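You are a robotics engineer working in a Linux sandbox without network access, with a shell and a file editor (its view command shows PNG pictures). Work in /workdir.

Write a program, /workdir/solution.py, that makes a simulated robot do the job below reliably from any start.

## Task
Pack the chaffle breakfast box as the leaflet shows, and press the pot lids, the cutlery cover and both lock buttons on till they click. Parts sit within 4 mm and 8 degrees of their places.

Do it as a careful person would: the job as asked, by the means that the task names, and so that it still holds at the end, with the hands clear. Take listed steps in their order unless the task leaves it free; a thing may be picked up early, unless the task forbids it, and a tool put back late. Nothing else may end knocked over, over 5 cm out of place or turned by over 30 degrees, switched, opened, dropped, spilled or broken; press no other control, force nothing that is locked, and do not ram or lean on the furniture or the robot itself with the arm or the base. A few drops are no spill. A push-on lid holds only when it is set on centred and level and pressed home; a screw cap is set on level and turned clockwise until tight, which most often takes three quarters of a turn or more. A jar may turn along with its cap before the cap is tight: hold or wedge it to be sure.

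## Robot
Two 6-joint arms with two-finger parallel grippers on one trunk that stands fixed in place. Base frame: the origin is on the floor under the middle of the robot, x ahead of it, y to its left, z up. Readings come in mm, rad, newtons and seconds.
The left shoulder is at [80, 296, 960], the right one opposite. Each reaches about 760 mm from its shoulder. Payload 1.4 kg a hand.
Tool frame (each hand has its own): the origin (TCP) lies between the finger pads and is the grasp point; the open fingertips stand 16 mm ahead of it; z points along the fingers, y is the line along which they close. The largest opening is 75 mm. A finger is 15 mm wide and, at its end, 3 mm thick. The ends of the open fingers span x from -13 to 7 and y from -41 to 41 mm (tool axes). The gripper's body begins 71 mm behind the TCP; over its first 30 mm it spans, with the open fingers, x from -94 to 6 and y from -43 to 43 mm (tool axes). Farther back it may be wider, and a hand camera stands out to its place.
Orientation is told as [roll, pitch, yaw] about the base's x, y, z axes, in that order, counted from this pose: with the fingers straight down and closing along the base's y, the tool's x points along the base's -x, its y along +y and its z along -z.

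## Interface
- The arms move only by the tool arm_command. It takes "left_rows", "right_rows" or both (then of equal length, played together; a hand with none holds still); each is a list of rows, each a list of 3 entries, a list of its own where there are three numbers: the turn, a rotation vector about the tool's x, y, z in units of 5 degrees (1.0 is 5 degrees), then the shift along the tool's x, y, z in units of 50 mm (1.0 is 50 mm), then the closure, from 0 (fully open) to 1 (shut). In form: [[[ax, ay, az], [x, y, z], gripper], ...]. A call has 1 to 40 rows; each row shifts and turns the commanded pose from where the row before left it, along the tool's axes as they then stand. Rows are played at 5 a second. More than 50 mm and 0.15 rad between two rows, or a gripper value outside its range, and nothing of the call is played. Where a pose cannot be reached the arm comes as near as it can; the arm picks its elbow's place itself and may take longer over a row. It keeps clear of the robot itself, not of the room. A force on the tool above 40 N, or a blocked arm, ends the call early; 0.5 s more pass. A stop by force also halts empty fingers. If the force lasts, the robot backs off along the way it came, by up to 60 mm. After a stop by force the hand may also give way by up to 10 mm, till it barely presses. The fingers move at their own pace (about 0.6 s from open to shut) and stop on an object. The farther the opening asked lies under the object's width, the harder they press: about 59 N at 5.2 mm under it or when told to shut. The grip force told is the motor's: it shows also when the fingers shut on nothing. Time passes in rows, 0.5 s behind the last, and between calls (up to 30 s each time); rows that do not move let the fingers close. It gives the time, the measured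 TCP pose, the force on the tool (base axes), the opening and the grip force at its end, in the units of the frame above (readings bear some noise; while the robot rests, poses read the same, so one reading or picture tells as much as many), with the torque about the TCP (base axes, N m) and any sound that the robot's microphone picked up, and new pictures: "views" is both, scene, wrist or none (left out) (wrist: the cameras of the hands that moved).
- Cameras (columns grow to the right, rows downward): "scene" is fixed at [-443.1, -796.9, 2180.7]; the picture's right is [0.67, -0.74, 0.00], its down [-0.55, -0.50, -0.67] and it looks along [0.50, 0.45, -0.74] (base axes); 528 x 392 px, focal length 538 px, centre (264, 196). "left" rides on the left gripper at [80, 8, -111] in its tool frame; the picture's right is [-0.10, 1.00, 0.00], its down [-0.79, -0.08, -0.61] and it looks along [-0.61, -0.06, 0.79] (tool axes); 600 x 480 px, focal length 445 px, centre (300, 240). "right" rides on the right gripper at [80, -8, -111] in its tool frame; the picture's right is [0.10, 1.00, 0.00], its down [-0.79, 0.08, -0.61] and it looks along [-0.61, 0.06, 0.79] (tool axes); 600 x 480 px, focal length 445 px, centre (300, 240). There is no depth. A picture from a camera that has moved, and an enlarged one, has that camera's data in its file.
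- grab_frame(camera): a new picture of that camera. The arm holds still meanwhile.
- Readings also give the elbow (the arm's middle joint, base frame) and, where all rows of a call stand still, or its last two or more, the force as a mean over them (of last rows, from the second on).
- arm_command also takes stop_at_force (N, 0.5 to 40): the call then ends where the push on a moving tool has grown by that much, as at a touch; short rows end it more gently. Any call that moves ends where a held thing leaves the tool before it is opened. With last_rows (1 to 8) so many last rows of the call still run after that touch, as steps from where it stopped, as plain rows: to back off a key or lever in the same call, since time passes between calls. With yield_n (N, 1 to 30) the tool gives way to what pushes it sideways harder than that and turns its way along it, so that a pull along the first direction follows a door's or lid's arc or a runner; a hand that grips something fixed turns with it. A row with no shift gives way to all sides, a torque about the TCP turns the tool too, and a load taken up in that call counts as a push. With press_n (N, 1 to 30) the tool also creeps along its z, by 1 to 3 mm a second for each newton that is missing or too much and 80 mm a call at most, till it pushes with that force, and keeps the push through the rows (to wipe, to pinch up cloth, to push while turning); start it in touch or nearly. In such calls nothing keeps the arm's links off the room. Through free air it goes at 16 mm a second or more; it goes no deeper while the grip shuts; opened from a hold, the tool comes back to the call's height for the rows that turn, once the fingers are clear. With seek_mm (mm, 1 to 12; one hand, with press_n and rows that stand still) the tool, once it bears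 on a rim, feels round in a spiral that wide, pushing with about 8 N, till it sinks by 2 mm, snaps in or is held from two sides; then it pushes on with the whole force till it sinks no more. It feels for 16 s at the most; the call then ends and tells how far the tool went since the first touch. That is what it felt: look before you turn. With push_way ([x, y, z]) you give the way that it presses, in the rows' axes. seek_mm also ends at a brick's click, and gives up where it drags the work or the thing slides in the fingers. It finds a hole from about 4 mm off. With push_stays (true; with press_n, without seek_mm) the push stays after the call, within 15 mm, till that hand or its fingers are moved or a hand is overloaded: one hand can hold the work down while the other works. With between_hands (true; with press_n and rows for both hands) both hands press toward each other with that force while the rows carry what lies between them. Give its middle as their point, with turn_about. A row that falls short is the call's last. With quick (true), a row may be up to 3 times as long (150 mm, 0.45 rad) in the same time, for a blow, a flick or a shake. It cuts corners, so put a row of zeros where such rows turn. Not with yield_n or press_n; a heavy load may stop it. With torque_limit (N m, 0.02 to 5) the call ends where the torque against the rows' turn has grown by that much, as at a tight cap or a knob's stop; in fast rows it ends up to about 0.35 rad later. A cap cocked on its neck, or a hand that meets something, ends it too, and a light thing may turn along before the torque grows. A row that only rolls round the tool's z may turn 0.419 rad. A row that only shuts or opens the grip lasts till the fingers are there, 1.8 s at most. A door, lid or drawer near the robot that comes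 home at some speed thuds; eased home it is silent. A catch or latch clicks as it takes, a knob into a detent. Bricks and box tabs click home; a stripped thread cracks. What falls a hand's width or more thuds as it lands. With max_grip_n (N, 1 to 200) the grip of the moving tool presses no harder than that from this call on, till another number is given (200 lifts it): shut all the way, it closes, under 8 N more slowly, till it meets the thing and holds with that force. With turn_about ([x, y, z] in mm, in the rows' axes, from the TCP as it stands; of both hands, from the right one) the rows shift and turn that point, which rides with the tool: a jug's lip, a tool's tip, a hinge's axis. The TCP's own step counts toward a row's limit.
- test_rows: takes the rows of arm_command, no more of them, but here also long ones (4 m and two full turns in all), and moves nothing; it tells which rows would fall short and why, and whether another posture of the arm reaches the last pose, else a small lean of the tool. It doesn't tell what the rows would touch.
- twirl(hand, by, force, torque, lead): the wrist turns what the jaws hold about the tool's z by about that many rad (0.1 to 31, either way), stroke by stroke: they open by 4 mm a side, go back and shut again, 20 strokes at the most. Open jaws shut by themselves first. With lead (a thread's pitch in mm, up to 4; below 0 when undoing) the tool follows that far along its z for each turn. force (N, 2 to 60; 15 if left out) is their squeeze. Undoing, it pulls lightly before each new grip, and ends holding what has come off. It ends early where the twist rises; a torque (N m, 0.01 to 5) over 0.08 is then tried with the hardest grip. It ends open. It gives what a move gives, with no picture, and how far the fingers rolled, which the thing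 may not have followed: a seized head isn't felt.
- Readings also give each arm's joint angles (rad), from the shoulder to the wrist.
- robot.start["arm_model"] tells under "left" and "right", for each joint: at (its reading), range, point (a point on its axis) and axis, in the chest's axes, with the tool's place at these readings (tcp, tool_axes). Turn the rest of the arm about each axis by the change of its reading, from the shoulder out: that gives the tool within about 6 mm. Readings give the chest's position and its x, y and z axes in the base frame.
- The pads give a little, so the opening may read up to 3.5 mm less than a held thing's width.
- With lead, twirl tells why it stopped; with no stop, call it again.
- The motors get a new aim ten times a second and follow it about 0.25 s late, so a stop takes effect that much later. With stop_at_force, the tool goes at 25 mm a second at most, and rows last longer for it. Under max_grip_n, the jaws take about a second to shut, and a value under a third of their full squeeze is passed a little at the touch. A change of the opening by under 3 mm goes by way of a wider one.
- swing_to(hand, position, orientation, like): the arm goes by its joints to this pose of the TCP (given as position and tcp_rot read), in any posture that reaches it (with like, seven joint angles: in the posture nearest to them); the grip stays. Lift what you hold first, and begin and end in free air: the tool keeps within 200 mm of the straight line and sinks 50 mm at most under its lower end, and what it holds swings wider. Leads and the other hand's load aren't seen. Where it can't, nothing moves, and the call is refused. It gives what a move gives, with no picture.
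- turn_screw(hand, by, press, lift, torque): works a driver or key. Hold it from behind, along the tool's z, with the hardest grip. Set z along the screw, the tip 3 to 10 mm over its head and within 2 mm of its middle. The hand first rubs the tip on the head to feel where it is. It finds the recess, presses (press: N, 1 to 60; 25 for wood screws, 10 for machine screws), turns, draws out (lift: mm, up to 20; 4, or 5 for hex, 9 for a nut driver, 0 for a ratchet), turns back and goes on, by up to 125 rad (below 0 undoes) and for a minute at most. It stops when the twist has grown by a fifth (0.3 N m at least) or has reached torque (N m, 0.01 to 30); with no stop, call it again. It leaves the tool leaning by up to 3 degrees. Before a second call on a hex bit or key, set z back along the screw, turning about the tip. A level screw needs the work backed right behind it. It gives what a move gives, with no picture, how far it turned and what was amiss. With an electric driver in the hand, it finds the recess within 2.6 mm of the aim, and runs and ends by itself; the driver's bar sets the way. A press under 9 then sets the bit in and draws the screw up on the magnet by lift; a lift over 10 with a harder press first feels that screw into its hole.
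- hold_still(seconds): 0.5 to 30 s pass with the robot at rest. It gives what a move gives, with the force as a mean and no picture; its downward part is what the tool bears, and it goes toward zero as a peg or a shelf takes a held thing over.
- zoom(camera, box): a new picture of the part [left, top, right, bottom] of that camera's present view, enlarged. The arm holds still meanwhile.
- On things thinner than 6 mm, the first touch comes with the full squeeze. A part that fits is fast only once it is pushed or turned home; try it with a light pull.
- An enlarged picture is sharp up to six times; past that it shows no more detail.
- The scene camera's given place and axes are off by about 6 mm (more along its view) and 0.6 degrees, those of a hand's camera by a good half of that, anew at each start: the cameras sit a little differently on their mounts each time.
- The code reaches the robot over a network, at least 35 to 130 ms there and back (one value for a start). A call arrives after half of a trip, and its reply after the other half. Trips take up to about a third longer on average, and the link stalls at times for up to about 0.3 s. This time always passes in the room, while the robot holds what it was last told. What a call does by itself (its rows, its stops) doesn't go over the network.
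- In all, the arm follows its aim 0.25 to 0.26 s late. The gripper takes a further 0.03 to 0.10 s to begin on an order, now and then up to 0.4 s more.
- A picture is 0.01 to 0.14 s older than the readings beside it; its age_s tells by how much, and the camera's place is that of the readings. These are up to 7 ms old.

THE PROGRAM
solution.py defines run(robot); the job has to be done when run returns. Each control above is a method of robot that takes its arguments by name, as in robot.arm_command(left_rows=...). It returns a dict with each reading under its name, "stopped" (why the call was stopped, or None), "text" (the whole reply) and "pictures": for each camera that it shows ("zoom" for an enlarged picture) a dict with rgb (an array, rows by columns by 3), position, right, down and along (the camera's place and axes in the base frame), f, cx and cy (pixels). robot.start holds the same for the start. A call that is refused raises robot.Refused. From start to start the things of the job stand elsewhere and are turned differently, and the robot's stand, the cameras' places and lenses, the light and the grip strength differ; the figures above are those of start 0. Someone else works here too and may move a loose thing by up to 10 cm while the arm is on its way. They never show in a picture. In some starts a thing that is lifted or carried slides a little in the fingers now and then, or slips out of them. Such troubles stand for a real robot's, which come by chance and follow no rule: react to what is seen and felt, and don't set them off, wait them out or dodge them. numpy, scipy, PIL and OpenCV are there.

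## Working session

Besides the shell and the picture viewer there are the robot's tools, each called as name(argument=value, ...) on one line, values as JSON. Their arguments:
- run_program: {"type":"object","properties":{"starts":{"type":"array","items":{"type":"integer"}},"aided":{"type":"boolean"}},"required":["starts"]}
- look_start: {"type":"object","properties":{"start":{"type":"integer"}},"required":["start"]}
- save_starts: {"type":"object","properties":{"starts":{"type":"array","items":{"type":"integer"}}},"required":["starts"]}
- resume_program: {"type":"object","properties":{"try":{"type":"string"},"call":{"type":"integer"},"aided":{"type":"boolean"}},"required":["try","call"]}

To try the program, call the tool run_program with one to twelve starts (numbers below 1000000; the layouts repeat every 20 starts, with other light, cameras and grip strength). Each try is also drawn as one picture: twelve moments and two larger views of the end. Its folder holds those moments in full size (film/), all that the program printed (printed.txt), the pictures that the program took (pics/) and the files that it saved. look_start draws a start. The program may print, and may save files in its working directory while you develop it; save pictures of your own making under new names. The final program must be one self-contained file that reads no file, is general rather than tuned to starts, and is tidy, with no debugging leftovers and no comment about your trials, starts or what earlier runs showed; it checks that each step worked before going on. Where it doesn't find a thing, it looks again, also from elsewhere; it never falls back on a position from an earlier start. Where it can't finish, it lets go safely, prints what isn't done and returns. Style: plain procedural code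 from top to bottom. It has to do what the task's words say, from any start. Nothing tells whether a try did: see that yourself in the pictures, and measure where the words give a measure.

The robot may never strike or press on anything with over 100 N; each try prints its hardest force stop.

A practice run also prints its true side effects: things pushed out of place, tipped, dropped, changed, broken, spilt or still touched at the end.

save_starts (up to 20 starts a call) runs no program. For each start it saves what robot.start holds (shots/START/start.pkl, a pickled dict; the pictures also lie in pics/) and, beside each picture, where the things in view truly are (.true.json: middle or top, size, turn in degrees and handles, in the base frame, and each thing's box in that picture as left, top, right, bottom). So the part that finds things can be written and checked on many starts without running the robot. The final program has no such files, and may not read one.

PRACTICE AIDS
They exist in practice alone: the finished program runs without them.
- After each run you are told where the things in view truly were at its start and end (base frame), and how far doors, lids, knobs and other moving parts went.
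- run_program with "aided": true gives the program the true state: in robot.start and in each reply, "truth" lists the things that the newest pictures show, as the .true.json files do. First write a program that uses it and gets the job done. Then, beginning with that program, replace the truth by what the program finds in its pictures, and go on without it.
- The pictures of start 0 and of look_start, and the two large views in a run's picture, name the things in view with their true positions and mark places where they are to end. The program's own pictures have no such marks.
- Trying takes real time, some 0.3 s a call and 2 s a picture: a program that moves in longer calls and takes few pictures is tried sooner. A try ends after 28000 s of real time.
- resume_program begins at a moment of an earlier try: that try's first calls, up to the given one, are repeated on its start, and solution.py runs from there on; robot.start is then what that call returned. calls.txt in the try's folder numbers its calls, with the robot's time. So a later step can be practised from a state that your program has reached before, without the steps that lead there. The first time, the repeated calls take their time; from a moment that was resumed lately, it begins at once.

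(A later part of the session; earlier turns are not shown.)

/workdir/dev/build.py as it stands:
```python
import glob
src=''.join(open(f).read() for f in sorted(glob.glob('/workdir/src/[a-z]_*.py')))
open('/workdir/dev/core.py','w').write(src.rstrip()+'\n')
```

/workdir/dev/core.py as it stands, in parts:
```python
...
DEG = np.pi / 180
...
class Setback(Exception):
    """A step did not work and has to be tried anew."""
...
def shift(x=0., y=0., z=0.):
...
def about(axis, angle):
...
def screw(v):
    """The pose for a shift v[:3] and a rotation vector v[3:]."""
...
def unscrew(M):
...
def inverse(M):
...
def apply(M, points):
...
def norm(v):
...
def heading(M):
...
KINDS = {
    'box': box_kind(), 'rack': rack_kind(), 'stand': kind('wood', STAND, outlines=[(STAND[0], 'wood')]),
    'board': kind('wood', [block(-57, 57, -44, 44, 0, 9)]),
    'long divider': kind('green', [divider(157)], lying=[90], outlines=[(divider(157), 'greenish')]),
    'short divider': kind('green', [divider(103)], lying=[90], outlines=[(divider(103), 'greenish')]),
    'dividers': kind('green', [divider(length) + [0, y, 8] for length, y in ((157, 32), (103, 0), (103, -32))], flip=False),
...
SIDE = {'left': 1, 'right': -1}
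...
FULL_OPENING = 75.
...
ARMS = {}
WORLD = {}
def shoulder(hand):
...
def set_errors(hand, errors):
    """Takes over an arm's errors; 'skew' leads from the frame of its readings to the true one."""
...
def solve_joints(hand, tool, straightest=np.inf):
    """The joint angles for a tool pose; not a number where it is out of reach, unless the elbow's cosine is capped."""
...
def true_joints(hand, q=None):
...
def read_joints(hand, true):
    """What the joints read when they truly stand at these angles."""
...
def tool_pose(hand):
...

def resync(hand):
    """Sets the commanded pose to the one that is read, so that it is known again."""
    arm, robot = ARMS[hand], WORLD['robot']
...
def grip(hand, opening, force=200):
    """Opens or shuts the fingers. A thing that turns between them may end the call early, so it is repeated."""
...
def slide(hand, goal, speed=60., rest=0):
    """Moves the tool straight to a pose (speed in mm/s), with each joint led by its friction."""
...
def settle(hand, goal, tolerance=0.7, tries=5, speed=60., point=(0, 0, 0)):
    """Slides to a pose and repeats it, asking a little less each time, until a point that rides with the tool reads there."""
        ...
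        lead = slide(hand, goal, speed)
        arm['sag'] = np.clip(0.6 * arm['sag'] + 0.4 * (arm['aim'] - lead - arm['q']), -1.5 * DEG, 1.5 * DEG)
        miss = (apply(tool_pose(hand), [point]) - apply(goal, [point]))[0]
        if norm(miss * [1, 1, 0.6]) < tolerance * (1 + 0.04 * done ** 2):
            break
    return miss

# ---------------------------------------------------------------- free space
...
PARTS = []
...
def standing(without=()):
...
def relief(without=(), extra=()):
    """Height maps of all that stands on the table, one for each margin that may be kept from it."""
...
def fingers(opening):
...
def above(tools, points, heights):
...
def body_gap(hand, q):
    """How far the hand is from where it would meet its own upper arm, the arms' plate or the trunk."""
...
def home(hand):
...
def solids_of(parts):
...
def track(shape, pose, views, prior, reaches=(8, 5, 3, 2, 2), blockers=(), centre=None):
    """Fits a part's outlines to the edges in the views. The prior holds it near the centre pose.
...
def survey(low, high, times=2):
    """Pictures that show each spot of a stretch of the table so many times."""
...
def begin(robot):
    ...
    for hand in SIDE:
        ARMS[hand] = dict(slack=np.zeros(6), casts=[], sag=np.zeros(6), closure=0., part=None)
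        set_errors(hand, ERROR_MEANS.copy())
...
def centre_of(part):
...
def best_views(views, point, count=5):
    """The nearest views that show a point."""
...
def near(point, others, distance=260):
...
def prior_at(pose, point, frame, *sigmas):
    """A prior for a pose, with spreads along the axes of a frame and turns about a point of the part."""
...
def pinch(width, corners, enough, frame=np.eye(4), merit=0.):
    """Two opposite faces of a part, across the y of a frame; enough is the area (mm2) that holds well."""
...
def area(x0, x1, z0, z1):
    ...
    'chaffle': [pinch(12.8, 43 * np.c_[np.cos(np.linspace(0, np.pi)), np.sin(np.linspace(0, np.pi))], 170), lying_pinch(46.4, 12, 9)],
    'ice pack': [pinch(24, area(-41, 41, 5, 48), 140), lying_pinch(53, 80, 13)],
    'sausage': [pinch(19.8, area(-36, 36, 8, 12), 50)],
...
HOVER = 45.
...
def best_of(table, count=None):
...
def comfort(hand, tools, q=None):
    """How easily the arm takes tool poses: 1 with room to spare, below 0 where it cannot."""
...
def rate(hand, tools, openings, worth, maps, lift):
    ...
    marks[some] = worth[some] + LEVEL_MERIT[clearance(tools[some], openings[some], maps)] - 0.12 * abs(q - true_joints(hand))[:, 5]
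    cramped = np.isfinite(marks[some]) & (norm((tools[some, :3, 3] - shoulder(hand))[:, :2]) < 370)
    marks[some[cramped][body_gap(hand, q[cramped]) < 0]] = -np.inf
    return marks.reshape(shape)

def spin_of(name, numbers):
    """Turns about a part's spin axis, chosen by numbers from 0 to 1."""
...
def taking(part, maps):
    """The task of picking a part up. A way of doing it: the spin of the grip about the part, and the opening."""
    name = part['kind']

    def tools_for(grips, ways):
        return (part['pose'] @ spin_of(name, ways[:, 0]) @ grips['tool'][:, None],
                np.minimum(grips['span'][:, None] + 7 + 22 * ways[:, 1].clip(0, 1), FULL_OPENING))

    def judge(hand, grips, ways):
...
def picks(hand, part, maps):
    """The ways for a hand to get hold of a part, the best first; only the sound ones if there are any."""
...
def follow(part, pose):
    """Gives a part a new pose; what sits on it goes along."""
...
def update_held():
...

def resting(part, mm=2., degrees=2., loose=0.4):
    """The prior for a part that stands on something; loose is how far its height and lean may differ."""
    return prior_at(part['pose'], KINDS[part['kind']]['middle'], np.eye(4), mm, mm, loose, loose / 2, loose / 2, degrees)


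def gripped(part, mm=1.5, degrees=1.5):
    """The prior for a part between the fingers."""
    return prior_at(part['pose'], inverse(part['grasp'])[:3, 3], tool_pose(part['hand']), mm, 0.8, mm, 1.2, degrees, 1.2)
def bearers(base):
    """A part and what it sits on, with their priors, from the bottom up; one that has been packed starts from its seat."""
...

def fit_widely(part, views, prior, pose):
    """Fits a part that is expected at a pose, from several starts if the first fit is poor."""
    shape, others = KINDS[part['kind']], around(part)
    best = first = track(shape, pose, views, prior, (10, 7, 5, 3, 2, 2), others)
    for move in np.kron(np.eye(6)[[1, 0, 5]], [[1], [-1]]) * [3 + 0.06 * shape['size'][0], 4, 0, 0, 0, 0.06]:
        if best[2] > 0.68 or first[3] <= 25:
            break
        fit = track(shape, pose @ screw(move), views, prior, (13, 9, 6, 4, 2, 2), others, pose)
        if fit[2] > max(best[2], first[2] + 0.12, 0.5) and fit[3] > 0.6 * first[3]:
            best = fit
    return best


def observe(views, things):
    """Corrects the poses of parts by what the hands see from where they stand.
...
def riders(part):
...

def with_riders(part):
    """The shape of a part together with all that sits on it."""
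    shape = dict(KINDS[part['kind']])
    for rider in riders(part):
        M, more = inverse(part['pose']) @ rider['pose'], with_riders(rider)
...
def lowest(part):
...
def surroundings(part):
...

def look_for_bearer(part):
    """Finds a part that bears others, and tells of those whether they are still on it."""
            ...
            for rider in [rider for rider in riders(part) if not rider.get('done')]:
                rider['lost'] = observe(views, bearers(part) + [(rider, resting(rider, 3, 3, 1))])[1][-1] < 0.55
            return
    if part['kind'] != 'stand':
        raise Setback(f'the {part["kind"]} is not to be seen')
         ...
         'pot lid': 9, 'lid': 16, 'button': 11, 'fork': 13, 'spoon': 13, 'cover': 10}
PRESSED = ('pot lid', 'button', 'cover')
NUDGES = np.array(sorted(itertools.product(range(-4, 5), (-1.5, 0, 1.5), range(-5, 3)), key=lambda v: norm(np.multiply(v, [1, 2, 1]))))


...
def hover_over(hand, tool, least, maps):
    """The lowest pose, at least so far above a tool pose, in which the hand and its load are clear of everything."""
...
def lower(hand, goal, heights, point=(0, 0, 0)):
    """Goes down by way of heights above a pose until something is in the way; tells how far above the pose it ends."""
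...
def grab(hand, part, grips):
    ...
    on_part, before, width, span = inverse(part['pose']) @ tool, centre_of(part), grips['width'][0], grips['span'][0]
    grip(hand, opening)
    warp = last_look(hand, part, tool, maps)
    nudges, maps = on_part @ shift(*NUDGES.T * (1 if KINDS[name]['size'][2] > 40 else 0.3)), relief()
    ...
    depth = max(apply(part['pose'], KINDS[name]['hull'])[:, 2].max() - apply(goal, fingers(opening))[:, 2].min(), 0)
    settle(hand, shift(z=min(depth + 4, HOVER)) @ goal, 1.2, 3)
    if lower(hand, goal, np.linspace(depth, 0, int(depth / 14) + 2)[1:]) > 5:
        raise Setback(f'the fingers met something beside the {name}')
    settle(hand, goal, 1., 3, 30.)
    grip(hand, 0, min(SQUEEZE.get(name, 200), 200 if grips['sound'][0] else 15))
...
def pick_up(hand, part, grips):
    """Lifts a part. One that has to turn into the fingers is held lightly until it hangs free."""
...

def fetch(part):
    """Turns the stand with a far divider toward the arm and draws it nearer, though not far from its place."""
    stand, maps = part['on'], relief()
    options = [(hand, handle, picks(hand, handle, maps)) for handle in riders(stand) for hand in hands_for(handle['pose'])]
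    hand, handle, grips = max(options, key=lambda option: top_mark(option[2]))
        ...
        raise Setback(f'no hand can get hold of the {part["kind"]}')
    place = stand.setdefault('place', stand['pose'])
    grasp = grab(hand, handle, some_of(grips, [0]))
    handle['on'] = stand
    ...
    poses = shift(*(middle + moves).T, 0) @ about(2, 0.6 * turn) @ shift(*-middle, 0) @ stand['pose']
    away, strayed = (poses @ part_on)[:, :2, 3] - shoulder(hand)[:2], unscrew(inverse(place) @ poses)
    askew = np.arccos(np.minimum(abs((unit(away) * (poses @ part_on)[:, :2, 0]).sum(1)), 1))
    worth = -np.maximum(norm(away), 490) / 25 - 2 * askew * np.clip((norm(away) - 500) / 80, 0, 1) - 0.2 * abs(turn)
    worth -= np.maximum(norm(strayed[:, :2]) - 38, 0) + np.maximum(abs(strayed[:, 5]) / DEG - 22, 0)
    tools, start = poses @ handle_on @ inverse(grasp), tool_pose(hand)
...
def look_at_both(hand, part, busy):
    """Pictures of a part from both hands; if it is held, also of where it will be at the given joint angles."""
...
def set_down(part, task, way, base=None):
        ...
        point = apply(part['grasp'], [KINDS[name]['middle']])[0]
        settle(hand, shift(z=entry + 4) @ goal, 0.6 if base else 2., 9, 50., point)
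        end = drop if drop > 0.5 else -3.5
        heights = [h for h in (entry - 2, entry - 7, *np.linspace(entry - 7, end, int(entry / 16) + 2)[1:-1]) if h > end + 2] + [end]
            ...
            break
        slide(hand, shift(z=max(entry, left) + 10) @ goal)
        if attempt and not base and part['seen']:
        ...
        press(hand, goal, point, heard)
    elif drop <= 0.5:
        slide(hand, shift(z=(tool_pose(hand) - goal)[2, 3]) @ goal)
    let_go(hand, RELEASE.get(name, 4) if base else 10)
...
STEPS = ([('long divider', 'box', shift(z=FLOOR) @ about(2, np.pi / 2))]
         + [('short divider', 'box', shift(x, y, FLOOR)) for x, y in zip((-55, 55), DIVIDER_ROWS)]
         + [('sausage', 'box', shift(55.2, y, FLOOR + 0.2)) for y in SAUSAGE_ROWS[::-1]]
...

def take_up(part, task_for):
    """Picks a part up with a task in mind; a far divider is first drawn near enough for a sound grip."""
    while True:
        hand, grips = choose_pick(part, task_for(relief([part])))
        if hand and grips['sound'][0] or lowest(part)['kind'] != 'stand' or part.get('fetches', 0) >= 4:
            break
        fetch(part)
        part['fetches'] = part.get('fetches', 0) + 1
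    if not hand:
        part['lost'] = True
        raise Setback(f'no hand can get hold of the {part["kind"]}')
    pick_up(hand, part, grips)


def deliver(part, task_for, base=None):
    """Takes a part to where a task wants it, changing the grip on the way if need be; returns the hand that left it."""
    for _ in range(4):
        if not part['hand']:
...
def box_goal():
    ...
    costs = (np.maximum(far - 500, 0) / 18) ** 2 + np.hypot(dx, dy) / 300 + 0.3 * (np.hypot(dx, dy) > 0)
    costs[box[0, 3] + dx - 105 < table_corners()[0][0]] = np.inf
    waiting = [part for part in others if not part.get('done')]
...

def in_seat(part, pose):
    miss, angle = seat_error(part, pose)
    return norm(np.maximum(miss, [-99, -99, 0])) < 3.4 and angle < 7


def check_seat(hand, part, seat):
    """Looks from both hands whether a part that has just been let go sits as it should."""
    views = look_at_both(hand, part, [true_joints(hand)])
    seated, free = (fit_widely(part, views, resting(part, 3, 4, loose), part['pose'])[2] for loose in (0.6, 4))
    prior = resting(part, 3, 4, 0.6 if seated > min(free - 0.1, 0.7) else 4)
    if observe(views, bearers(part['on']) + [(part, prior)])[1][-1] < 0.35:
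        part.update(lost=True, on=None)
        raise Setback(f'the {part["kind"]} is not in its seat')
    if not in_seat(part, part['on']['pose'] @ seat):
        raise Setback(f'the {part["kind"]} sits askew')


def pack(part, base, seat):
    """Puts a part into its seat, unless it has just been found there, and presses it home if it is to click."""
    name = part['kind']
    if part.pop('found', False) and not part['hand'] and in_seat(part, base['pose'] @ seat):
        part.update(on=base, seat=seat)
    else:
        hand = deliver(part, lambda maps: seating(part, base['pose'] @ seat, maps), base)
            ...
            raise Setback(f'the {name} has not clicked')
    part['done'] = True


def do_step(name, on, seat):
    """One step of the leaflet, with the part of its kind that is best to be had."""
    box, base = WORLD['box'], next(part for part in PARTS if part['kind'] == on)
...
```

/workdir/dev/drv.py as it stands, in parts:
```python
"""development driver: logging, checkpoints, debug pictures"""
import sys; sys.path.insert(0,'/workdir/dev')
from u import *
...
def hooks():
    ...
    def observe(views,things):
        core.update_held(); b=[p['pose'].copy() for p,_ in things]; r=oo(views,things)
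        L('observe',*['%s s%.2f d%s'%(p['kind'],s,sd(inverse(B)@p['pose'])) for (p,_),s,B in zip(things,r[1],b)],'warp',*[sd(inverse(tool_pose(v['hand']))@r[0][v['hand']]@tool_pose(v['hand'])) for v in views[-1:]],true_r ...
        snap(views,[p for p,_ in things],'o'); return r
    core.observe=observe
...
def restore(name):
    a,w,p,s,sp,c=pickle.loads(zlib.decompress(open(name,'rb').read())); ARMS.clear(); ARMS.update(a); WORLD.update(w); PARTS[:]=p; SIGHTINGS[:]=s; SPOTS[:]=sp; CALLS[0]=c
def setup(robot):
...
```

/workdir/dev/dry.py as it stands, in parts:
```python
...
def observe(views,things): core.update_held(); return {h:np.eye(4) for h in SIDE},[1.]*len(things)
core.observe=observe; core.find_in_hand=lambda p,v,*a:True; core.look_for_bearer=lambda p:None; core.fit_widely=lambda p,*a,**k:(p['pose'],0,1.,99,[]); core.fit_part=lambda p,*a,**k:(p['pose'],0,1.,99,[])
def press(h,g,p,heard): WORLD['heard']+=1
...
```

```bash
cd /workdir; python3 dev/lg.py 022_start33 0 1 170 | grep -vE "settle|lower" | head -60
```

```text
 118.8 c75 p34 ##### STEP 0 long divider
 118.8 c75 p34 box_goal -> [550 -96.] [370 -126.] ['cheese pot', 'syrup pot', 'pot lid', 'button']
 118.8 c75 p34 grab right cheese pot [412. -44. 758.] mark 16.01 which 0 span 38 lean2 roll0 at [2. 0 37.] slant [0 0 0]
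 128.2 c78 p35 observe cheese pot s0.97 d[-1.2 0.2 -0.2 0 0.1 0.1] warp [0.1 0 -0.6 0 0.1 0]
 136.1 c85 p35 grab -> opening 36.50
 137.7 c87 p36 set_down right cheese pot [325. 80 740] drop 0.00 lean2 roll0
 140.7 c89 p37 observe cheese pot s0.81 d[0.7 -0.4 0.2 -0.1 0.2 0.1] warp [0 0 0 0 0 0]
 148.4 c96 p37 grab left syrup pot [311. -23. 759.] mark 15.36 which 0 span 38 lean1 roll0 at [-6. 0 25.] slant [0 0 0]
 158.7 c100 p38 observe syrup pot s1.00 d[-0.4 -1.5 -0.5 -0.1 0 0.3] warp [0.1 0 -1.2 0 0 0]
 167.2 c108 p38 grab -> opening 36.80
 168.8 c110 p39 set_down left syrup pot [505. 360 740] drop 0.00 lean1 roll0
 173.5 c112 p40 observe syrup pot s0.81 d[-1. -1.7 -0.9 -0.3 -0.2 -0.1] warp [0 0 0 0 0 -0]
 179.5 c117 p40 grab right pot lid [407. -203. 745.] mark 15.49 which 0 span 45 lean4 roll0 at [4. 0 17.] slant [0 0 0]
 184.2 c120 p41 observe pot lid s1.00 d[-0.7 1.1 -0.4 0 0 -0.3] warp [0 0.1 -0.9 0 0 -0]
 190.9 c126 p41 grab -> opening 43.60
 192.4 c128 p42 set_down right pot lid [325. -515. 740] drop 0.00 lean4 roll0
 196.2 c130 p43 observe pot lid s1.00 d[-0.1 -0.2 -0.3 -0.2 -0.5 0.1] warp [0 0 0 0 0 0]
 202.1 c135 p43 grab right button [339. -160 747.] mark 16.30 which 0 span 20 lean0 roll0 at [4. 0 17.] slant [0 0 0]
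 208.0 c138 p44 observe button s1.00 d[-0.4 -0.1 -0.2 0 0 0.4] warp [0 0 -0.5 0 0 0]
 214.2 c144 p44 grab -> opening 18.90
 215.8 c146 p45 set_down right button [430 -330 740] drop 0.00 lean0 roll0
 219.9 c148 p46 observe button s1.00 d[-0.8 0 -1.6 0 0.3 0.1] warp [0 0 0 0 0 -0]
 225.7 c153 p46 grab right box [550 -96. 779.] mark 9.15 which 1 span 10 lean1 roll0 at [1. -78. 53.] slant [0 0 0]
 232.8 c156 p47 observe box s0.75 d[0.5 -1. 0.1 0 -0.1 0.1] warp [0 0 0.2 0 -0.1 0]
 240.1 c162 p47 grab -> opening 9.80
 240.1 c162 p47 drag box [44. -177.1 -0.1 0 0 0] lean1 roll0
 249.6 c167 p47 drag -> [369. -127. 779.]
 251.0 c169 p48 observe box s0.77 d[-0.1 1.5 0 -0.1 0 0.4] warp [0 0.1 -0.1 0.1 0 -0]
 251.0 c169 p48 grab left short divider [688. 129. 775.] mark 3.48 which 0 span 23 UNSOUND lean52 roll8 at [-5. 0 50] slant [9. 0 41.]
 257.8 c172 p49 observe stand s0.90 d[0.7 2.9 0.1 0 0 -0.2] short divider s0.73 d[1.8 -0.6 0 0 0.1 -0.4] warp [0.8 -0.6 -0.3 0.1 0.1 -0]
 267.4 c179 p49 grab -> opening 2.30
 268.2 c180 p49 drag stand [-3.5 -44.4 0 0 0 -8.9] lean48 roll0
 274.6 c185 p49 drag -> [683. 128. 752.]
 274.6 c185 p49 look_for stand
 288.2 c197 p55 find_again -> stand True [688. 129. 752.] -70.05
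 288.2 c197 p55 observe stand s0.83 d[-0.2 -0.1 0.1 -0.1 0 -0.1] long divider s0.65 d[1.6 2.8 -1.1 0.1 -0.3 0.2] warp [0 0.1 0.4 0 0 0]
 288.2 c197 p55 observe stand s0.84 d[-0.1 0.1 0.1 -0.1 0.1 -0] short divider s0.60 d[8.3 2. 0.5 -1. 0 -0.2] warp [0 0.2 0.5 0 0 0]
 288.2 c197 p55 observe stand s0.86 d[-0.2 -0.1 0.1 -0.1 0 -0] short divider s0.98 d[-2.1 -1.1 0 -0.5 -0.3 0.1] warp [0 0.1 0.4 0 0 0]
 288.2 c197 p55 look_for -> [688. 129. 752.] [-0.01 0 1.]
 288.2 c197 p55 grab left short divider [654. 117. 775.] mark 6.71 which 0 span 5 lean52 roll2 at [0 0 44.] slant [3. 0 4.]
 299.6 c200 p56 observe stand s0.87 d[0.5 -0.4 0.1 0 0 -0.2] short divider s0.98 d[1.9 0.1 0.1 0.1 0 0] warp [0.3 0.1 0.1 0 0 -0]
 309.6 c210 p56 grab -> opening 1.90
 310.4 c211 p56 drag stand [-0.4 -5.8 0 0.1 0 -7.7] lean52 roll0
 317.2 c216 p56 drag -> [682. 129. 752.]
 317.2 c216 p56 look_for stand
 329.2 c226 p61 find_again -> stand False [682. 129. 752.] -74.62
 329.2 c226 p61 find_again -> stand False [682. 129. 752.] -74.62
 329.2 c226 p61 observe stand s0.89 d[1.4 0.2 0 0 0.1 1.7] long divider s0.84 d[-1.4 -9.6 -1.5 0.3 0.6 2.3] warp [-0.2 0.2 -0.3 0 0 -0.1]
 329.2 c226 p61 observe stand s0.92 d[0.3 -0.2 0 0.1 0.1 0.1] short divider s0.93 d[-1.4 -6.5 -0.6 0.1 0 1.2] warp [-0.1 0 0 0 0.1 -0]
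 329.2 c226 p61 observe stand s0.93 d[0 -0.1 0 0.1 0 -0] short divider s0.88 d[-3.2 0.3 -0.3 0.2 -0.2 -1.1] warp [0 0 0 0 0.1 -0]
 329.2 c226 p61 look_for -> [682. 127. 752.] [-0.02 0 1.]
 329.2 c226 p61 grab left short divider [648. 119. 775.] mark 6.14 which 0 span 3 lean40 roll0 at [-35. 0 58.] slant [0 0 0]
 340.2 c229 p62 observe stand s0.50 d[-1.3 0.5 -0.2 0 0 -0.5] short divider s0.98 d[-1.1 1. -0.2 0.1 0 -0.5] warp [0.8 0.1 -0.4 0 0.1 0]
 346.8 c235 p62 grab -> opening 2.00
 347.6 c236 p62 drag stand [0.4 -9.8 0 -0.1 0 4.1] lean39 roll0
 354.3 c241 p62 drag -> [673. 125. 752.]
 354.3 c241 p62 look_for stand
 365.3 c251 p67 find_again -> stand True [675. 125. 752.] -69.34
 365.3 c251 p67 observe stand s0.89 d[-0.1 0.1 0 0.1 0 0.1] long divider s0.77 d[-0.3 -1. 0.7 0.5 -0.2 -0.8] warp [-0.1 0 -0.1 0.1 0 -0]
 365.3 c251 p67 observe stand s0.89 d[0.1 0.3 0 0 0 -0] short divider s0.88 d[0.2 -0.1 0.4 -0.2 0 -0.9] warp [0 -0.1 -0.1 0 0 0]
```

```bash
cd /workdir; cat > /tmp/e1.py <<'EOF'
import sys; sys.path.insert(0,'/workdir/dev')
from ed import *
# --- grips
sub('h_grips',"'ice pack': [pinch(24, area(-41, 41, 5, 48), 140)","'ice pack': [pinch(24, area(-41, 41, 5, 50), 120)")
sub('h_grips',"""    name = part['kind']

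    def tools_for(grips, ways):
        return (part['pose'] @ spin_of(name, ways[:, 0]) @ grips['tool'][:, None],
                np.minimum(grips['span'][:, None] + 7 + 22 * ways[:, 1].clip(0, 1), FULL_OPENING))
""","""    name, spares = part['kind'], (5, 7) if part.get('on') is WORLD['box'] else (7, 29)

    def tools_for(grips, ways):
        return (part['pose'] @ spin_of(name, ways[:, 0]) @ grips['tool'][:, None],
                np.minimum(grips['span'][:, None] + np.interp(ways[:, 1], (0, 1), spares), FULL_OPENING))
""")
sub('h_grips',"""    cramped = np.isfinite(marks[some]) & (norm((tools[some, :3, 3] - shoulder(hand))[:, :2]) < 370)
    marks[some[cramped][body_gap(hand, q[cramped]) < 0]] = -np.inf
""","""    cramped = (norm((tools[some, :3, 3] - shoulder(hand))[:, :2]) < 370) | (tools[some, 0] @ [86, 0, -120, 1] < 215) | (tools[some, 0, 3] < 290)
    cramped &= np.isfinite(marks[some])
    marks[some[cramped][body_gap(hand, q[cramped]) < 0]] = -np.inf
    for tool in ARMS[hand]['shunned']:
        marks[some] -= 2 * np.exp(-(norm(tools[some, :2, 3] - tool[:2, 3]) / 40) ** 2 - ((tools[some, :3, :3] - tool[:3, :3]) ** 2).sum((1, 2)) / 0.3)
""")
sub('f_looking',"closure=0., part=None)","closure=0., part=None, shunned=[])")
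sub('c_arm',"""            resync(hand)
            raise Setback(f'the {hand} arm stopped""","""            arm['shunned'].append(tools[-1])
            resync(hand)
            raise Setback(f'the {hand} arm stopped""")
sub('c_arm',"""        arm['sag'] = np.clip(0.6 * arm['sag'] + 0.4 * (arm['aim'] - lead - arm['q']), -1.5 * DEG, 1.5 * DEG)
        miss = (apply(tool_pose(hand), [point]) - apply(goal, [point]))[0]
""","""        miss = (apply(tool_pose(hand), [point]) - apply(goal, [point]))[0]
        if norm(miss) > 18:
            break
        arm['sag'] = np.clip(0.6 * arm['sag'] + 0.4 * (arm['aim'] - lead - arm['q']), -1.5 * DEG, 1.5 * DEG)
""")
# --- observing
put('i_observing','resting','''
def resting(part, mm=2., degrees=2., loose=0.4):
    """The prior for a part that stands on something; loose is how far its height and lean may differ."""
    slotted = part is not lowest(part) and lowest(part)['kind'] == 'stand'
    return prior_at(part['pose'], KINDS[part['kind']]['middle'], part['pose'] if slotted else np.eye(4),
                    mm, 0.6 if slotted else mm, loose, loose / 2, loose / 2, 0.7 if slotted else degrees)
''')
put('i_observing','fit_part','''
def seen_as(part):
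    """The shape by which a part is best seen, and the solids that may hide it. The stand's dividers and the box's lid count with it."""
    these = [rider for rider in riders(part) if part['kind'] == 'stand' or rider['kind'] == 'lid' and rider.get('done')]
    return with_riders(part, these), around(part, these + [top for rider in these for top in riders(rider)])


def fit_part(part, views, prior, reaches=(10, 7, 5, 3, 2, 2), start=None):
    shape, others = seen_as(part)
    return track(shape, part['pose'] if start is None else start, views, prior, reaches, others, part['pose'])
''')
put('i_observing','around','''
def around(part, without=()):
    """The solids of the other parts that may hide it."""
    return solids_of(near(centre_of(part), [p for p in PARTS if p['pose'] is not None and not any(p is w for w in (part, *without))], 200))
''')
put('i_observing','fit_widely','''
def fit_widely(part, views, prior, pose):
    """Fits a part that is expected at a pose, from several starts if the first fit is poor."""
    shape, others = seen_as(part)
    enough, gain = (0.68, 0.12) if part['kind'] == 'box' else (0.82, 0.08)
    best = first = track(shape, pose, views, prior, (10, 7, 5, 3, 2, 2), others)
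    for move in np.kron(np.eye(6)[[1, 0, 5]], [[1], [-1]]) * [3 + 0.06 * shape['size'][0], 4, 0, 0, 0, 0.06]:
        if best[2] > enough or first[3] <= 25:
            break
        fit = track(shape, pose @ screw(move), views, prior, (13, 9, 6, 4, 2, 2), others, pose)
        if fit[2] > max(best[2], first[2] + gain, 0.5) and fit[3] > 0.6 * first[3]:
            best = fit
    return best
''')
sub('i_observing','''def with_riders(part):
    """The shape of a part together with all that sits on it."""
    shape = dict(KINDS[part['kind']])
    for rider in riders(part):''','''def with_riders(part, these=None):
    """The shape of a part together with all that sits on it, or with these of its riders."""
    shape = dict(KINDS[part['kind']])
    for rider in riders(part) if these is None else these:''')
sub('i_observing',"""                rider['lost'] = observe(views, bearers(part) + [(rider, resting(rider, 3, 3, 1))])[1][-1] < 0.55
            return
""","""                support, count = fit_widely(rider, views, resting(rider, 3, 3, 1), rider['pose'])[2:4]
                rider['lost'] = support < 0.5 and count > 25
            return
""")
sub('i_observing','''def look_for_bearer(part):''','''def check_around(part):
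    """Looks whether the things around a part still stand where they did."""
    views = survey(*surroundings(part))
    for other in near(centre_of(part), standing(), 280):
        if not other.get('on') and other['kind'] not in ('rack', 'board'):
            support, count = fit_widely(other, best_views(views, centre_of(other)) or views, resting(other), other['pose'])[2:4]
            other['lost'] = support < 0.4 and count > 40


def look_for_bearer(part):''')
# --- handling
sub('j_handling',"""    settle(hand, shift(z=min(depth + 4, HOVER)) @ goal, 1.2, 3)
    if lower(hand, goal, np.linspace(depth, 0, int(depth / 14) + 2)[1:]) > 5:
        raise Setback(f'the fingers met something beside the {name}')
""","""    if settle(hand, shift(z=min(depth + 4, HOVER)) @ goal, 1.2, 3)[2] > 6 or lower(hand, goal, np.linspace(depth, 0, int(depth / 14) + 2)[1:]) > 5:
        ARMS[hand]['shunned'].append(goal)
        slide(hand, hover)
        check_around(part)
        raise Setback(f'the fingers met something beside the {name}')
""")
sub('j_handling',"""        grip(hand, opening)
        raise Setback(f'the fingers did not shut""","""        ARMS[hand]['shunned'].append(goal)
        grip(hand, opening)
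        raise Setback(f'the fingers did not shut""")
sub('j_handling',"""        settle(hand, shift(z=entry + 4) @ goal, 0.6 if base else 2., 9, 50., point)
""","""        off = (apply(tool_pose(hand), [point]) - apply(goal, [point]))[0]
        if base and norm(off[:2]) > 2.5 and off[2] > entry + 8:
            settle(hand, shift(z=off[2]) @ goal, 2., 3, 50., point)
        settle(hand, shift(z=entry + 4) @ goal, 0.6 if base else 2., 9, 50., point)
""")
sub('j_handling',"slide(hand, shift(z=max(entry, left) + 10) @ goal)","slide(hand, hover_over(hand, goal, max(entry + 10, left + 10, task['lift']), maps))")
sub('j_handling',"""    elif drop <= 0.5:
        slide(hand""","""    elif name in SNUG and base:
        settle(hand, shift(*base['pose'][:2, :2] @ SNUG[name], drop) @ goal, 1., 2, 25., point)
    elif drop <= 0.5:
        slide(hand""")
sub('j_handling',"PRESSED = ('pot lid', 'button', 'cover')\n","PRESSED = ('pot lid', 'button', 'cover')\nSNUG = {'ice pack': (0, 2.5)}      # let go along the box's wall, it falls clear of the divider's guide\n")
# --- job
sub('k_job',"""        update_held()
        part = arm['part']
        if part and not feels""","""        update_held()
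        part, arm['sag'] = arm['part'], 0.3 * arm['sag']
        if part and not feels""")
sub('k_job',"""    part['done'] = True

""","""    part['done'] = True
    for arm in ARMS.values():
        arm['shunned'].clear()

""")
sub('k_job',"""    costs[box[0, 3] + dx - 105 <""","""    costs += np.maximum(400 - box[0, 3] - dx, 0) / 50 * (dx < 0)
    costs[box[0, 3] + dx - 105 <""")
EOF
python3 /tmp/e1.py && python3 dev/build.py; sed -i "s/ARMS.update(a); WORLD/ARMS.update(a); [x.setdefault('shunned',[]) for x in ARMS.values()]; WORLD/" dev/drv.py; grep -n "def load_state" -A12 dev/u.py; cat dev/dry.py | head -70
```

```text
48:def load_state(name):
49-    a,w,p,s,*sp=pickle.load(open(name,'rb')); ARMS.clear(); ARMS.update(a); WORLD.update(w); PARTS[:]=p; SIGHTINGS[:]=s
50-    for h,a in ARMS.items(): set_errors(h,np.r_[a['errors'],np.zeros(35-len(a['errors']))])
51-    if sp: SPOTS[:]=sp[0]
52-    else: SPOTS[:]=WORLD.pop('spots'); SIGHTINGS[:]=[(h,q,sl,[(k,seen,spread)]) for h,q,sl,k,seen,spread in s]
53-def show_cal():
54-    for h,a in ARMS.items(): e=a['errors']; print(h,sum(s[0]==h for s in SIGHTINGS),e[:3],*np.degrees(e[3:6])[None],*np.degrees(e[6:30]).reshape(-1,6),e[30:])
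55-def residuals():
56-    R=[]
57-    for hand,q,slack,things in SIGHTINGS:
58-        C=camera_model(hand,q,slack)[0]
59-        for k,seen,spread in things:
60-            m=inverse(seen)@inverse(C)@SPOTS[k]; a=seen[:3,3]; b=(inverse(C)@SPOTS[k])[:3,3]
"""kinematic dry run of the planner: python3 dry.py state.pkl [v]"""
import sys; sys.path.insert(0,'/workdir/dev')
from u import *
import functools,traceback
OUT=[]; W={}
def tdesc(t): return 'l%.0f'%np.degrees(np.arccos(-t[2,2]))
def send(hand,path=(),rest=0,**o):
    arm=ARMS[hand]; path=list(path); W['t']+=0.6+0.2*(len(path)+rest)
    if path: arm['aim']=path[-1]; arm['q']=path[-1].copy()
    want=(1-arm['closure'])*75; arm['opening']=max(want,W.get(hand,0)) if want<0.1 else want
core.STICTION=0*core.STICTION; core.send=send; core.take=lambda h:dict(hand=h); core.resync=lambda h:None
def observe(views,things): core.update_held(); return {h:np.eye(4) for h in SIDE},[1.]*len(things)
core.observe=observe; core.find_in_hand=lambda p,v,*a:True; core.look_for_bearer=lambda p:None; core.fit_widely=lambda p,*a,**k:(p['pose'],0,1.,99,[]); core.fit_part=lambda p,*a,**k:(p['pose'],0,1.,99,[])
def press(h,g,p,heard): WORLD['heard']+=1
core.press=press
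def wrap(name,f):
    o=getattr(core,name)
    def g(*a,**k): f(*a,**k); return o(*a,**k)
    setattr(core,name,g)
def on_grab(h,p,g): W[h]=g['width'][0]; OUT.append('g%s%s%s%s'%(h[0].upper(),tdesc(p['pose']@g['tool'][0]),'' if g['sound'][0] else '~%.0f'%np.degrees(norm(unscrew(inverse(g['grip'][0])@g['tool'][0])[3:])),'w%d'%g['which'][0] if g['which'][0] and p['kind']!='box' else ''))
def on_ho(p,plan): W[OTHER[p['hand']]]=plan['taken']['width'][0]; OUT.append('HO')
wrap('grab',on_grab); wrap('hand_over',on_ho)
wrap('set_down',lambda p,t,w,b=None:OUT.append(('seat' if b else 'park')+tdesc(t['poses'](w)[0]@inverse(p['grasp']))+('d%.0f'%t['drop'](w)[0] if t['drop'](w)[0]>.5 else '')))
wrap('drag',lambda h,t,l,p:OUT.append('drag%.0f/%.0f'%(norm((p-l['pose'])[:2,3]),unscrew(inverse(l['pose'])@p)[5]/DEG)))
wrap('recover',lambda t:OUT.append('!!'+str(t)+'!!'))
_route=core.route
def route(hand,goal,maps):
    r=_route(hand,goal,maps)
    if r is None:
        q=np.array([true_joints(hand),goal]); OUT.append('<noroute %s %s head%s gap%s body%s>'%(hand,sys._getframe(2).f_code.co_name,headroom(hand,q,maps).round(),arm_gap(hand,q).round(),body_gap(hand,q).round()))
    return r
core.route=route
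core.print=lambda *a:None
def dry(f):
    reset(); load_state(f); W['t']=0; t0=time.process_time()
    for h,a in ARMS.items(): a.update(q=read_joints(h,home(h)),sag=np.zeros(6),opening=75.); a['aim']=a['q'].copy()
    for p in PARTS:
        if 'divider' in p['kind']: p['on']=[s for s in PARTS if s['kind']=='stand'][0]
    res=[]
    try:
        for k,(fn,a) in enumerate([(core.bring_box_near,())]+[(core.do_step,s) for s in STEPS]):
            OUT.clear(); OUT.append('%d%s:'%(k-1,a[0][:2] if a else ''))
            try: core.persist(fn,*a,tries=4)
            finally: res.append(' '.join(OUT))
    except Setback as e: res.append('FAILED '+str(e))
    except Exception: res.append(traceback.format_exc()[-600:])
    if 'v' not in sys.argv: res=[r for r in res if len(r.split())>3 or '~' in r or 'FAIL' in r]
    print(f.split('/')[-2][-7:],'t%.0f cpu%.0f'%(W['t'],time.process_time()-t0),' | '.join(res),flush=True)
if __name__=='__main__':
    for s in sys.argv[1].split(','): dry(__import__('glob').glob('/workdir/states/start%s/state.pkl'%s)[0])
```

```bash
cd /workdir; python3 /tmp/i1.py
```

```text
022_start23 0.79 212 [-1.3 -1.9  7.2 -6.3 -8.9  0.6]
022_start23 0.77 210 [-1.3 -1.8  7.2 -6.2 -8.8  0.6]
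022_start23 0.76 209 [-1.4 -1.8  7.2 -6.2 -8.8  0.5]
022_start31 0.69 279 [-0.3  0.9  7.5 -2.5 -9.8  0.3]
022_start31 0.69 277 [-0.4  0.8  7.5 -2.7 -9.8  0.3]
022_start31 0.69 280 [-0.3  0.9  7.5 -2.5 -9.8  0.3]
022_start27 0.75 176 [-0.7  0.3 -1.   1.3 -0.  -0.5]
022_start27 0.71 142 [-0.9 -0.1 -1.1  0.1 -0.3 -0.3]
022_start27 0.70 140 [-1.  -0.  -1.1  0.4 -0.3 -0.3]
```

```bash
cd /workdir; cat > /tmp/e2.py <<'EOF'
import sys; sys.path.insert(0,'/workdir/dev')
from ed import *
put('k_job','in_seat','''
def in_seat(part, pose):
    """Whether a part sits well enough. The ice pack has play between its walls, and no room for fingers."""
    miss, angle = seat_error(part, pose)
    return norm(miss[:2]) < (5.5 if part['kind'] in SNUG else 3.6) and miss[2] < 3 and angle < 7
''')
put('k_job','check_seat','''
def check_seat(hand, part, seat):
    """Looks from both hands whether a part that has just been let go sits as it should, or has caught on something."""
    views, prior, pose = look_at_both(hand, part, [true_joints(hand)]), resting(part, 3, 4, 0.6), part['pose']
    seated, lean = fit_widely(part, views, prior, pose)[2], min(14 / KINDS[part['kind']]['size'][0], 0.17)
    if seated < 0.75:
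        loose = resting(part, 3, 4, 10)
        fits = [fit_part(part, views, loose, start=pose @ shift(z=z) @ about(1, k * lean)) for z, k in ((0, 0), (7, 0), (7, 1), (7, -1))]
        pose, _, support, count, _ = max(fits, key=lambda fit: fit[2] * min(fit[3], 40))
        if support > max(seated + 0.1, 0.5) and count > 25:
            follow(part, pose)
            prior = loose
    if observe(views, bearers(part['on']) + [(part, prior)])[1][-1] < 0.35:
        part.update(lost=True, on=None)
        raise Setback(f'the {part["kind"]} is not in its seat')
    if not in_seat(part, part['on']['pose'] @ seat):
        raise Setback(f'the {part["kind"]} sits askew')
''')
EOF
python3 /tmp/e2.py; python3 dev/build.py; sed -i "s/    for h,a in ARMS.items(): set_errors(h,np.r_\[a\['errors'\],np.zeros(35-len(a\['errors'\]))\])/    for h,a in ARMS.items(): a.setdefault('shunned',[]); set_errors(h,np.r_[a['errors'],np.zeros(35-len(a['errors']))])/" dev/u.py
cat > /tmp/i2.py <<'EOF'
import sys; sys.path.insert(0,'/workdir/dev')
import drv; from drv import *
for run,ck,idx in (('022_start23','23_690.1',(125,126)),('022_start31','31_423.9',(81,82)),('022_start27','27_434.4',(82,83))):
    restore('/workdir/ck/%s.ck'%ck)
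    for h,a in ARMS.items(): set_errors(h,a['errors'])
    E=entries('/workdir/runs/'+run); views=[view_of(E[i]) for i in idx]
    box=WORLD['box']; ice=[p for p in PARTS if p['kind']=='ice pack'][0]
    ice.update(pose=box['pose']@STEPS[5][2],on=box)
    core.look_at_both=lambda *a:views
    t=time.time()
    try: core.check_seat('left',ice,STEPS[5][2]); r='ok'
    except Setback as e: r=str(e)
    print(run,[v['hand'] for v in views],r,seat_error(ice,box['pose']@STEPS[5][2]),time.time()-t)
    if r!='ok':
        ice['on']=box
        for h in SIDE:
            g=picks(h,ice,relief()); print(h,len(g['mark']),g['mark'][:1],g['grip'][:1,:3,3].round(),g['sound'][:1])
EOF
python3 /tmp/i2.py
```

```text
022_start23 ['right', 'right'] the ice pack sits askew (array([-1.  ,  0.89,  7.31]), np.float64(10.723056673300206)) 1.033123254776001
left 0 [] [] []
right 0 [] [] []
022_start31 ['left', 'left'] the ice pack sits askew (array([1.34, 0.6 , 7.22]), np.float64(9.96337456564076)) 0.8735554218292236
left 586 [3.9] [[21.  0. 55.]] [ True]
right 649 [4.07] [[36.  0. 52.]] [ True]
022_start27 ['left', 'left'] ok (array([ 0.16,  0.61, -0.66]), np.float64(0.45603537362202906)) 0.5628924369812012
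```

```bash
cd /workdir/dev; ls ../states; (python3 dry.py 13,2,19 v > /tmp/d1.txt &) ; python3 dry.py 0,5,14 v; sleep 20; cat /tmp/d1.txt
```

```text
start0
start1
start10
start11
start12
start13
start14
start15
start16
start17
start18
start19
start2
start3
start4
start5
start6
start7
start8
start9
start0 t711 cpu74 -1: gLl1 parkl1 gLl2 parkl2 gRl2 parkl2 gRl0 parkl0 gRl16 drag174/0 | 0lo: gLl55~21 drag42/0 gLl55 seatl55 | 1sh: gLl46 seatl46 | 2sh: gLl38 seatl38 | 3sa: gLl18 HO seatl15d3 | 4sa: gLl41~44 HO seatl11 | 5ic: gLl16 parkl10 gRl42 seatl42d25 | 6ch: gLl14 seatl14 | 7ch: gLl3 seatl6 | 8ch: gLl8 seatl9 | 9ch: gLl3w1 HO seatl8 | 10sy: gRl32 seatl32 | 11ch: gRl21 seatl21 | 12po: gRl2 seatl2 | 13po: gRl0 seatl0 | 14li: gRl3w1 seatl3 | 15bu: gRl4 seatl4 | 16bu: gRl3 seatl3 | 17fo: gRl3 seatl3d8 | 18sp: gRl1 seatl1d7 | 19co: gRl1 seatl1
start5 t663 cpu70 -1: gRl1 parkl1 gLl1 parkl1 gRl7 parkl7 gRl2 parkl2 gRl1 drag163/0 | 0lo: gLl28~14 drag40/11 gLl44 seatl44 | 1sh: gLl41 seatl41 | 2sh: gLl30 seatl30 | 3sa: gLl18 seatl23d5 | 4sa: gLl29 seatl32d7 | 5ic: gLl44 HO seatl33d24 | 6ch: gLl5 seatl5 | 7ch: gLl5w1 HO seatl13 | 8ch: gLl2 <noroute left look_from head[119.  23.] gap[ 42. 184.] body[  7. 187.]> seatl1 | 9ch: gLl19 seatl19 | 10sy: gLl22 seatl21 | 11ch: gRl2 seatl1 | 12po: gRl3 seatl3 | 13po: gRl1 seatl1 | 14li: gRl3w1 seatl3 | 15bu: gRl0 seatl0 | 16bu: gRl2 seatl2 | 17fo: gRl2 seatl2d7 | 18sp: gRl6 seatl6d6 | 19co: gRl1 seatl1
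start14 t695 cpu77 -1: gLl0 parkl0 gRl4 parkl4 gRl3 parkl3 gRl2 parkl2 gLl3 parkl5 gRl24 drag160/0 | 0lo: gLl44~21 drag42/-2 gRl67 HO seatl26 | 1sh: gLl54 seatl54 | 2sh: gLl30 seatl30 | 3sa: gRl11 seatl19d7 | 4sa: gLl5 seatl9d4 | 5ic: gLl20 seatl20d24 | 6ch: gLl0 seatl0 | 7ch: gLl5 seatl5 | 8ch: gLl5w1 HO seatl15 | 9ch: gLl51 seatl51d5 | 10sy: gRl19 seatl19 | 11ch: gLl32 seatl32 | 12po: gRl1 seatl1 | 13po: gRl2 seatl2 | 14li: gRl6w1 seatl6 | 15bu: gRl12 seatl12 | 16bu: gRl13 seatl13 | 17fo: gRl1 seatl1d6 | 18sp: gRl9 seatl9d6 | 19co: gRl2 seatl2
start13 t715 cpu93 -1: gLl6 parkl6 gLl4 parkl4 gRl15 parkl15 gRl1 parkl1 gRl2 drag125/0 | 0lo: gLl53~42 drag41/-10 gLl51 drag0/-2 gLl53 drag1/-3 gLl48 drag0/-4 gLl65~11 HO seatl28 | 1sh: gLl48 HO seatl38 | 2sh: gLl53 seatl53 | 3sa: gRl13 seatl21d4 | 4sa: gLl7 seatl21d7 | 5ic: gLl40 seatl40d23 | 6ch: gLl15 seatl21 | 7ch: gLl10 seatl12 | 8ch: gLl0 seatl2 | 9ch: gLl14 seatl14 | 10sy: gRl4 seatl4 | 11ch: gRl3 seatl3 | 12po: gRl4 seatl4 | 13po: gLl2 parkl2 gRl1 seatl1 | 14li: gRl4 seatl4 | 15bu: gRl3 seatl3 | 16bu: gRl8 seatl8 | 17fo: gRl3 seatl3d7 | 18sp: gRl2 seatl2d7 | 19co: gRl2 seatl2
start2 t632 cpu68 -1: gRl1 parkl1 gLl2 parkl2 gRl3 parkl3 gRl5 parkl5 gRl1 drag160/0 | 0lo: gLl63~14 drag38/5 gLl63 seatl63 | 1sh: gLl54 seatl54 | 2sh: gLl53 seatl53 | 3sa: gLl27 seatl32d7 | 4sa: gLl8 seatl19d7 | 5ic: gLl51 seatl51d25 | 6ch: gLl8 seatl8 | 7ch: gLl5 seatl5d1 | 8ch: gLl5 seatl5 | 9ch: gLl59~32 seatl52d6 | 10sy: gLl29 seatl29 | 11ch: gRl0 seatl0 | 12po: gRl1 seatl1 | 13po: gRl2 seatl2 | 14li: gRl5w1 seatl5 | 15bu: gRl4 seatl4 | 16bu: gRl1 seatl1 | 17fo: gRl4 seatl4d7 | 18sp: gRl2 seatl2d6 | 19co: gRl1 seatl1
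start19 t669 cpu73 -1: gLl2 parkl2 gRl1 parkl1 gRl1 parkl1 gRl4 drag150/0 | 0lo: gLl67~15 drag45/-2 gLl67 HO seatl27 | 1sh: gLl58 seatl58 | 2sh: gLl61 HO HO seatl29 | 3sa: gLl26 seatl22d2 | 4sa: gLl7 seatl10d6 | 5ic: gLl64 seatl64d22 | 6ch: gLl16 seatl9 | 7ch: gLl1 seatl1 | 8ch: gLl16 seatl16 | 9ch: gLl57~53 seatl22d2 | 10sy: gRl16 seatl16 | 11ch: gLl33 seatl33 | 12po: gRl5 seatl5 | 13po: gRl11 seatl11 | 14li: gRl4w1 seatl4 | 15bu: gRl19 seatl19 | 16bu: gRl2 seatl2 | 17fo: gRl3 seatl3d7 | 18sp: gRl1 seatl2d7 | 19co: gRl0 seatl0
```

```bash
cd /workdir; cat > /tmp/e3.py <<'EOF'
import sys; sys.path.insert(0,'/workdir/dev')
from ed import *
sub('j_handling','''def fetch(part):
    """Turns the stand with a far divider toward the arm and draws it nearer, though not far from its place."""
    stand, maps = part['on'], relief()
''','''def overturn(stand, most):
    """By what angle the stand is turned farther than so many degrees from its place."""
    turn = heading(inverse(stand.setdefault('place', stand['pose'])) @ stand['pose'])
    return turn - np.clip(turn, -most * DEG, most * DEG)


def fetch(part):
    """Turns the stand with a far divider toward the arm and draws it nearer; with the last divider it is turned back."""
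    stand, maps = part['on'], relief()
    last, middle, excess = len(riders(stand)) == 1, centre_of(stand)[:2], overturn(stand, 22)
''')
sub('j_handling','''    place = stand.setdefault('place', stand['pose'])
    grasp = grab''','''    if last:
        ease = comfort(hand, shift(*middle, 0) @ about(2, -excess) @ shift(*-middle, 0) @ handle['pose'] @ grips['grip'])
        grips = best_of({**grips, 'mark': grips['mark'] + 6 * np.maximum(ease, -2)})
    grasp = grab''')
sub('j_handling',"unscrew(inverse(place) @ poses)","unscrew(inverse(stand['place']) @ poses)")
sub('j_handling',"np.maximum(abs(strayed[:, 5]) / DEG - 22, 0)","np.maximum(abs(strayed[:, 5]) - (not last) * abs(overturn(stand, 22)) - 22 * DEG, 0) / DEG")
put('k_job','take_up','''
def take_up(part, task_for):
    """Picks a part up with a task in mind. A far divider is first drawn near enough for a sound grip; the last one turns the stand back."""
    while True:
        hand, grips = choose_pick(part, task_for(relief([part])))
        stand = lowest(part)
        if stand['kind'] != 'stand' or part.get('fetches', 0) >= 4:
            break
        if hand and grips['sound'][0] and (len(riders(stand)) > 1 or not overturn(stand, 27)):
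            break
        fetch(part)
        part['fetches'] = part.get('fetches', 0) + 1
    if not hand:
        part['lost'] = True
        raise Setback(f'no hand can get hold of the {part["kind"]}')
    pick_up(hand, part, grips)
''')
EOF
python3 /tmp/e3.py; python3 dev/build.py; cd dev; (python3 dry.py 13,6,8 > /tmp/d1.txt &) ; python3 dry.py 12,1,17; sleep 15; cat /tmp/d1.txt
```

```text
start12 t645 cpu61 -1: gLl0 parkl0 gLl0 parkl0 gLl15 parkl15 gLl8 drag107/0 | 0lo: gLl38~12 drag39/-10 gLl37 seatl37 | 5ic: gLl66~53 parkl41 gLl16 seatl16d23
start1 t627 cpu57 -1: gRl0 parkl0 gLl0 parkl0 gLl11 parkl11 gRl17 parkl17 gRl22 drag135/0 | 0lo: gLl12~10 drag27/16 gLl47 seatl47 | 9ch: gLl61~50 seatl39d6
start17 t591 cpu55 -1: gRl2 parkl2 gRl2 parkl2 gRl8 drag132/0 | 9ch: gLl64~46 parkl48 gRl4 seatl4
start13 t741 cpu83 -1: gLl6 parkl6 gLl4 parkl4 gRl15 parkl15 gRl1 parkl1 gRl2 drag125/0 | 0lo: gLl53~42 drag43/-0 gLl58 HO seatl36 | 1sh: gLl53 HO HO seatl28 | 2sh: gLl67 drag0/-1 gLl62 drag0/-0 gLl63 drag1/-2 gLl64 drag0/-0 gLl51 seatl51
start6 t618 cpu56 -1: gRl2 parkl2 gLl2 parkl2 gRl1 parkl1 gRl3 parkl3 gLl21 drag145/0 | 0lo: gLl41~14 drag39/7 gLl46 seatl46 | 4sa: gLl34 HO seatl9d6 | 9ch: gLl63~54 seatl37d5
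```

```bash
cd /workdir/dev; cat > /tmp/f1.py <<'EOF'
import sys; sys.path.insert(0,'/workdir/dev'); sys.argv=['x','13']
import dry; from dry import *
reset(); load_state('/workdir/states/start13/state.pkl'); W['t']=0
for h,a in ARMS.items(): a.update(q=read_joints(h,home(h)),sag=np.zeros(6),opening=75.); a['aim']=a['q'].copy()
st=[s for s in PARTS if s['kind']=='stand'][0]
for p in PARTS:
    if 'divider' in p['kind']: p['on']=st
print(centre_of(st),heading(st['pose'])/DEG,[(p['kind'],centre_of(p).round()) for p in near(centre_of(st),PARTS,220)])
core.bring_box_near()
for k in (0,1): core.persist(core.do_step,*STEPS[k])
print(OUT)
print(centre_of(st),heading(st['pose'])/DEG)
pickle.dump((ARMS,WORLD,PARTS),open('/tmp/f1.pkl','wb'))
h=riders(st)[0]; print(centre_of(h),h['pose'].round(2))
maps=relief(); mid=centre_of(st)[:2]
g=picks('left',h,maps)
for d in (0,-5,-10,-15,-20):
    back=shift(*mid,0)@about(2,d*DEG)@shift(*-mid,0)
    e=comfort('left',back@h['pose']@g['grip']); k=e.argmax()
    print(d,len(e),(e>0).sum(),e.max().round(2),g['grip'][k][:3,3].round(),solve_joints('left',back@h['pose']@g['grip'][k]).round(2), above((shift(z=3)@back@st['pose'])[None],with_riders(st)['cloud'],relief([st,h])[1]))
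EOF
python3 /tmp/f1.py
```

```text
[719.09 121.49 751.94] -102.83329807826331 [('stand', array([719., 121., 752.])), ('ice pack', array([693., 279., 767.])), ('chaffle', array([582., 291., 763.])), ('long divider', array([750., 114., 775.])), ('short divider', array([719., 121., 775.])), ('short divider', array([688., 129., 775.]))]
['gLl6', 'parkl6', 'gLl4', 'parkl4', 'gRl15', 'parkl15', 'gRl1', 'parkl1', 'gRl2', 'drag125/0', 'gLl53~42', 'drag43/-0', 'gLl58', 'HO', 'seatl36', 'gLl53', 'HO', 'HO', 'seatl28']
[680.99 124.52 751.94] -57.20774328573566
[654.08 107.19 774.93] [[  0.54   0.84  -0.   654.09]
 [ -0.84   0.54  -0.   107.19]
 [ -0.     0.     1.   747.93]
 [  0.     0.     0.     1.  ]]
0 556 556 1.0 [-6.  0. 45.] [ 0.21  1.17  0.91  0.44  1.03 -0.6 ] [2.93]
-5 556 556 1.0 [-6.  0. 46.] [ 0.2   1.21  0.83  0.53  0.97 -0.7 ] [2.93]
-10 556 533 1.0 [-6.  0. 46.] [ 0.17  1.22  0.83  0.53  0.86 -0.78] [2.93]
-15 556 369 1.0 [-5.  0. 33.] [ 0.13  1.26  0.86  0.45  0.71 -0.85] [2.93]
-20 556 95 1.0 [-23.   0.  50.] [ 0.07  1.26  0.84  0.52  0.52 -0.97] [2.93]
```

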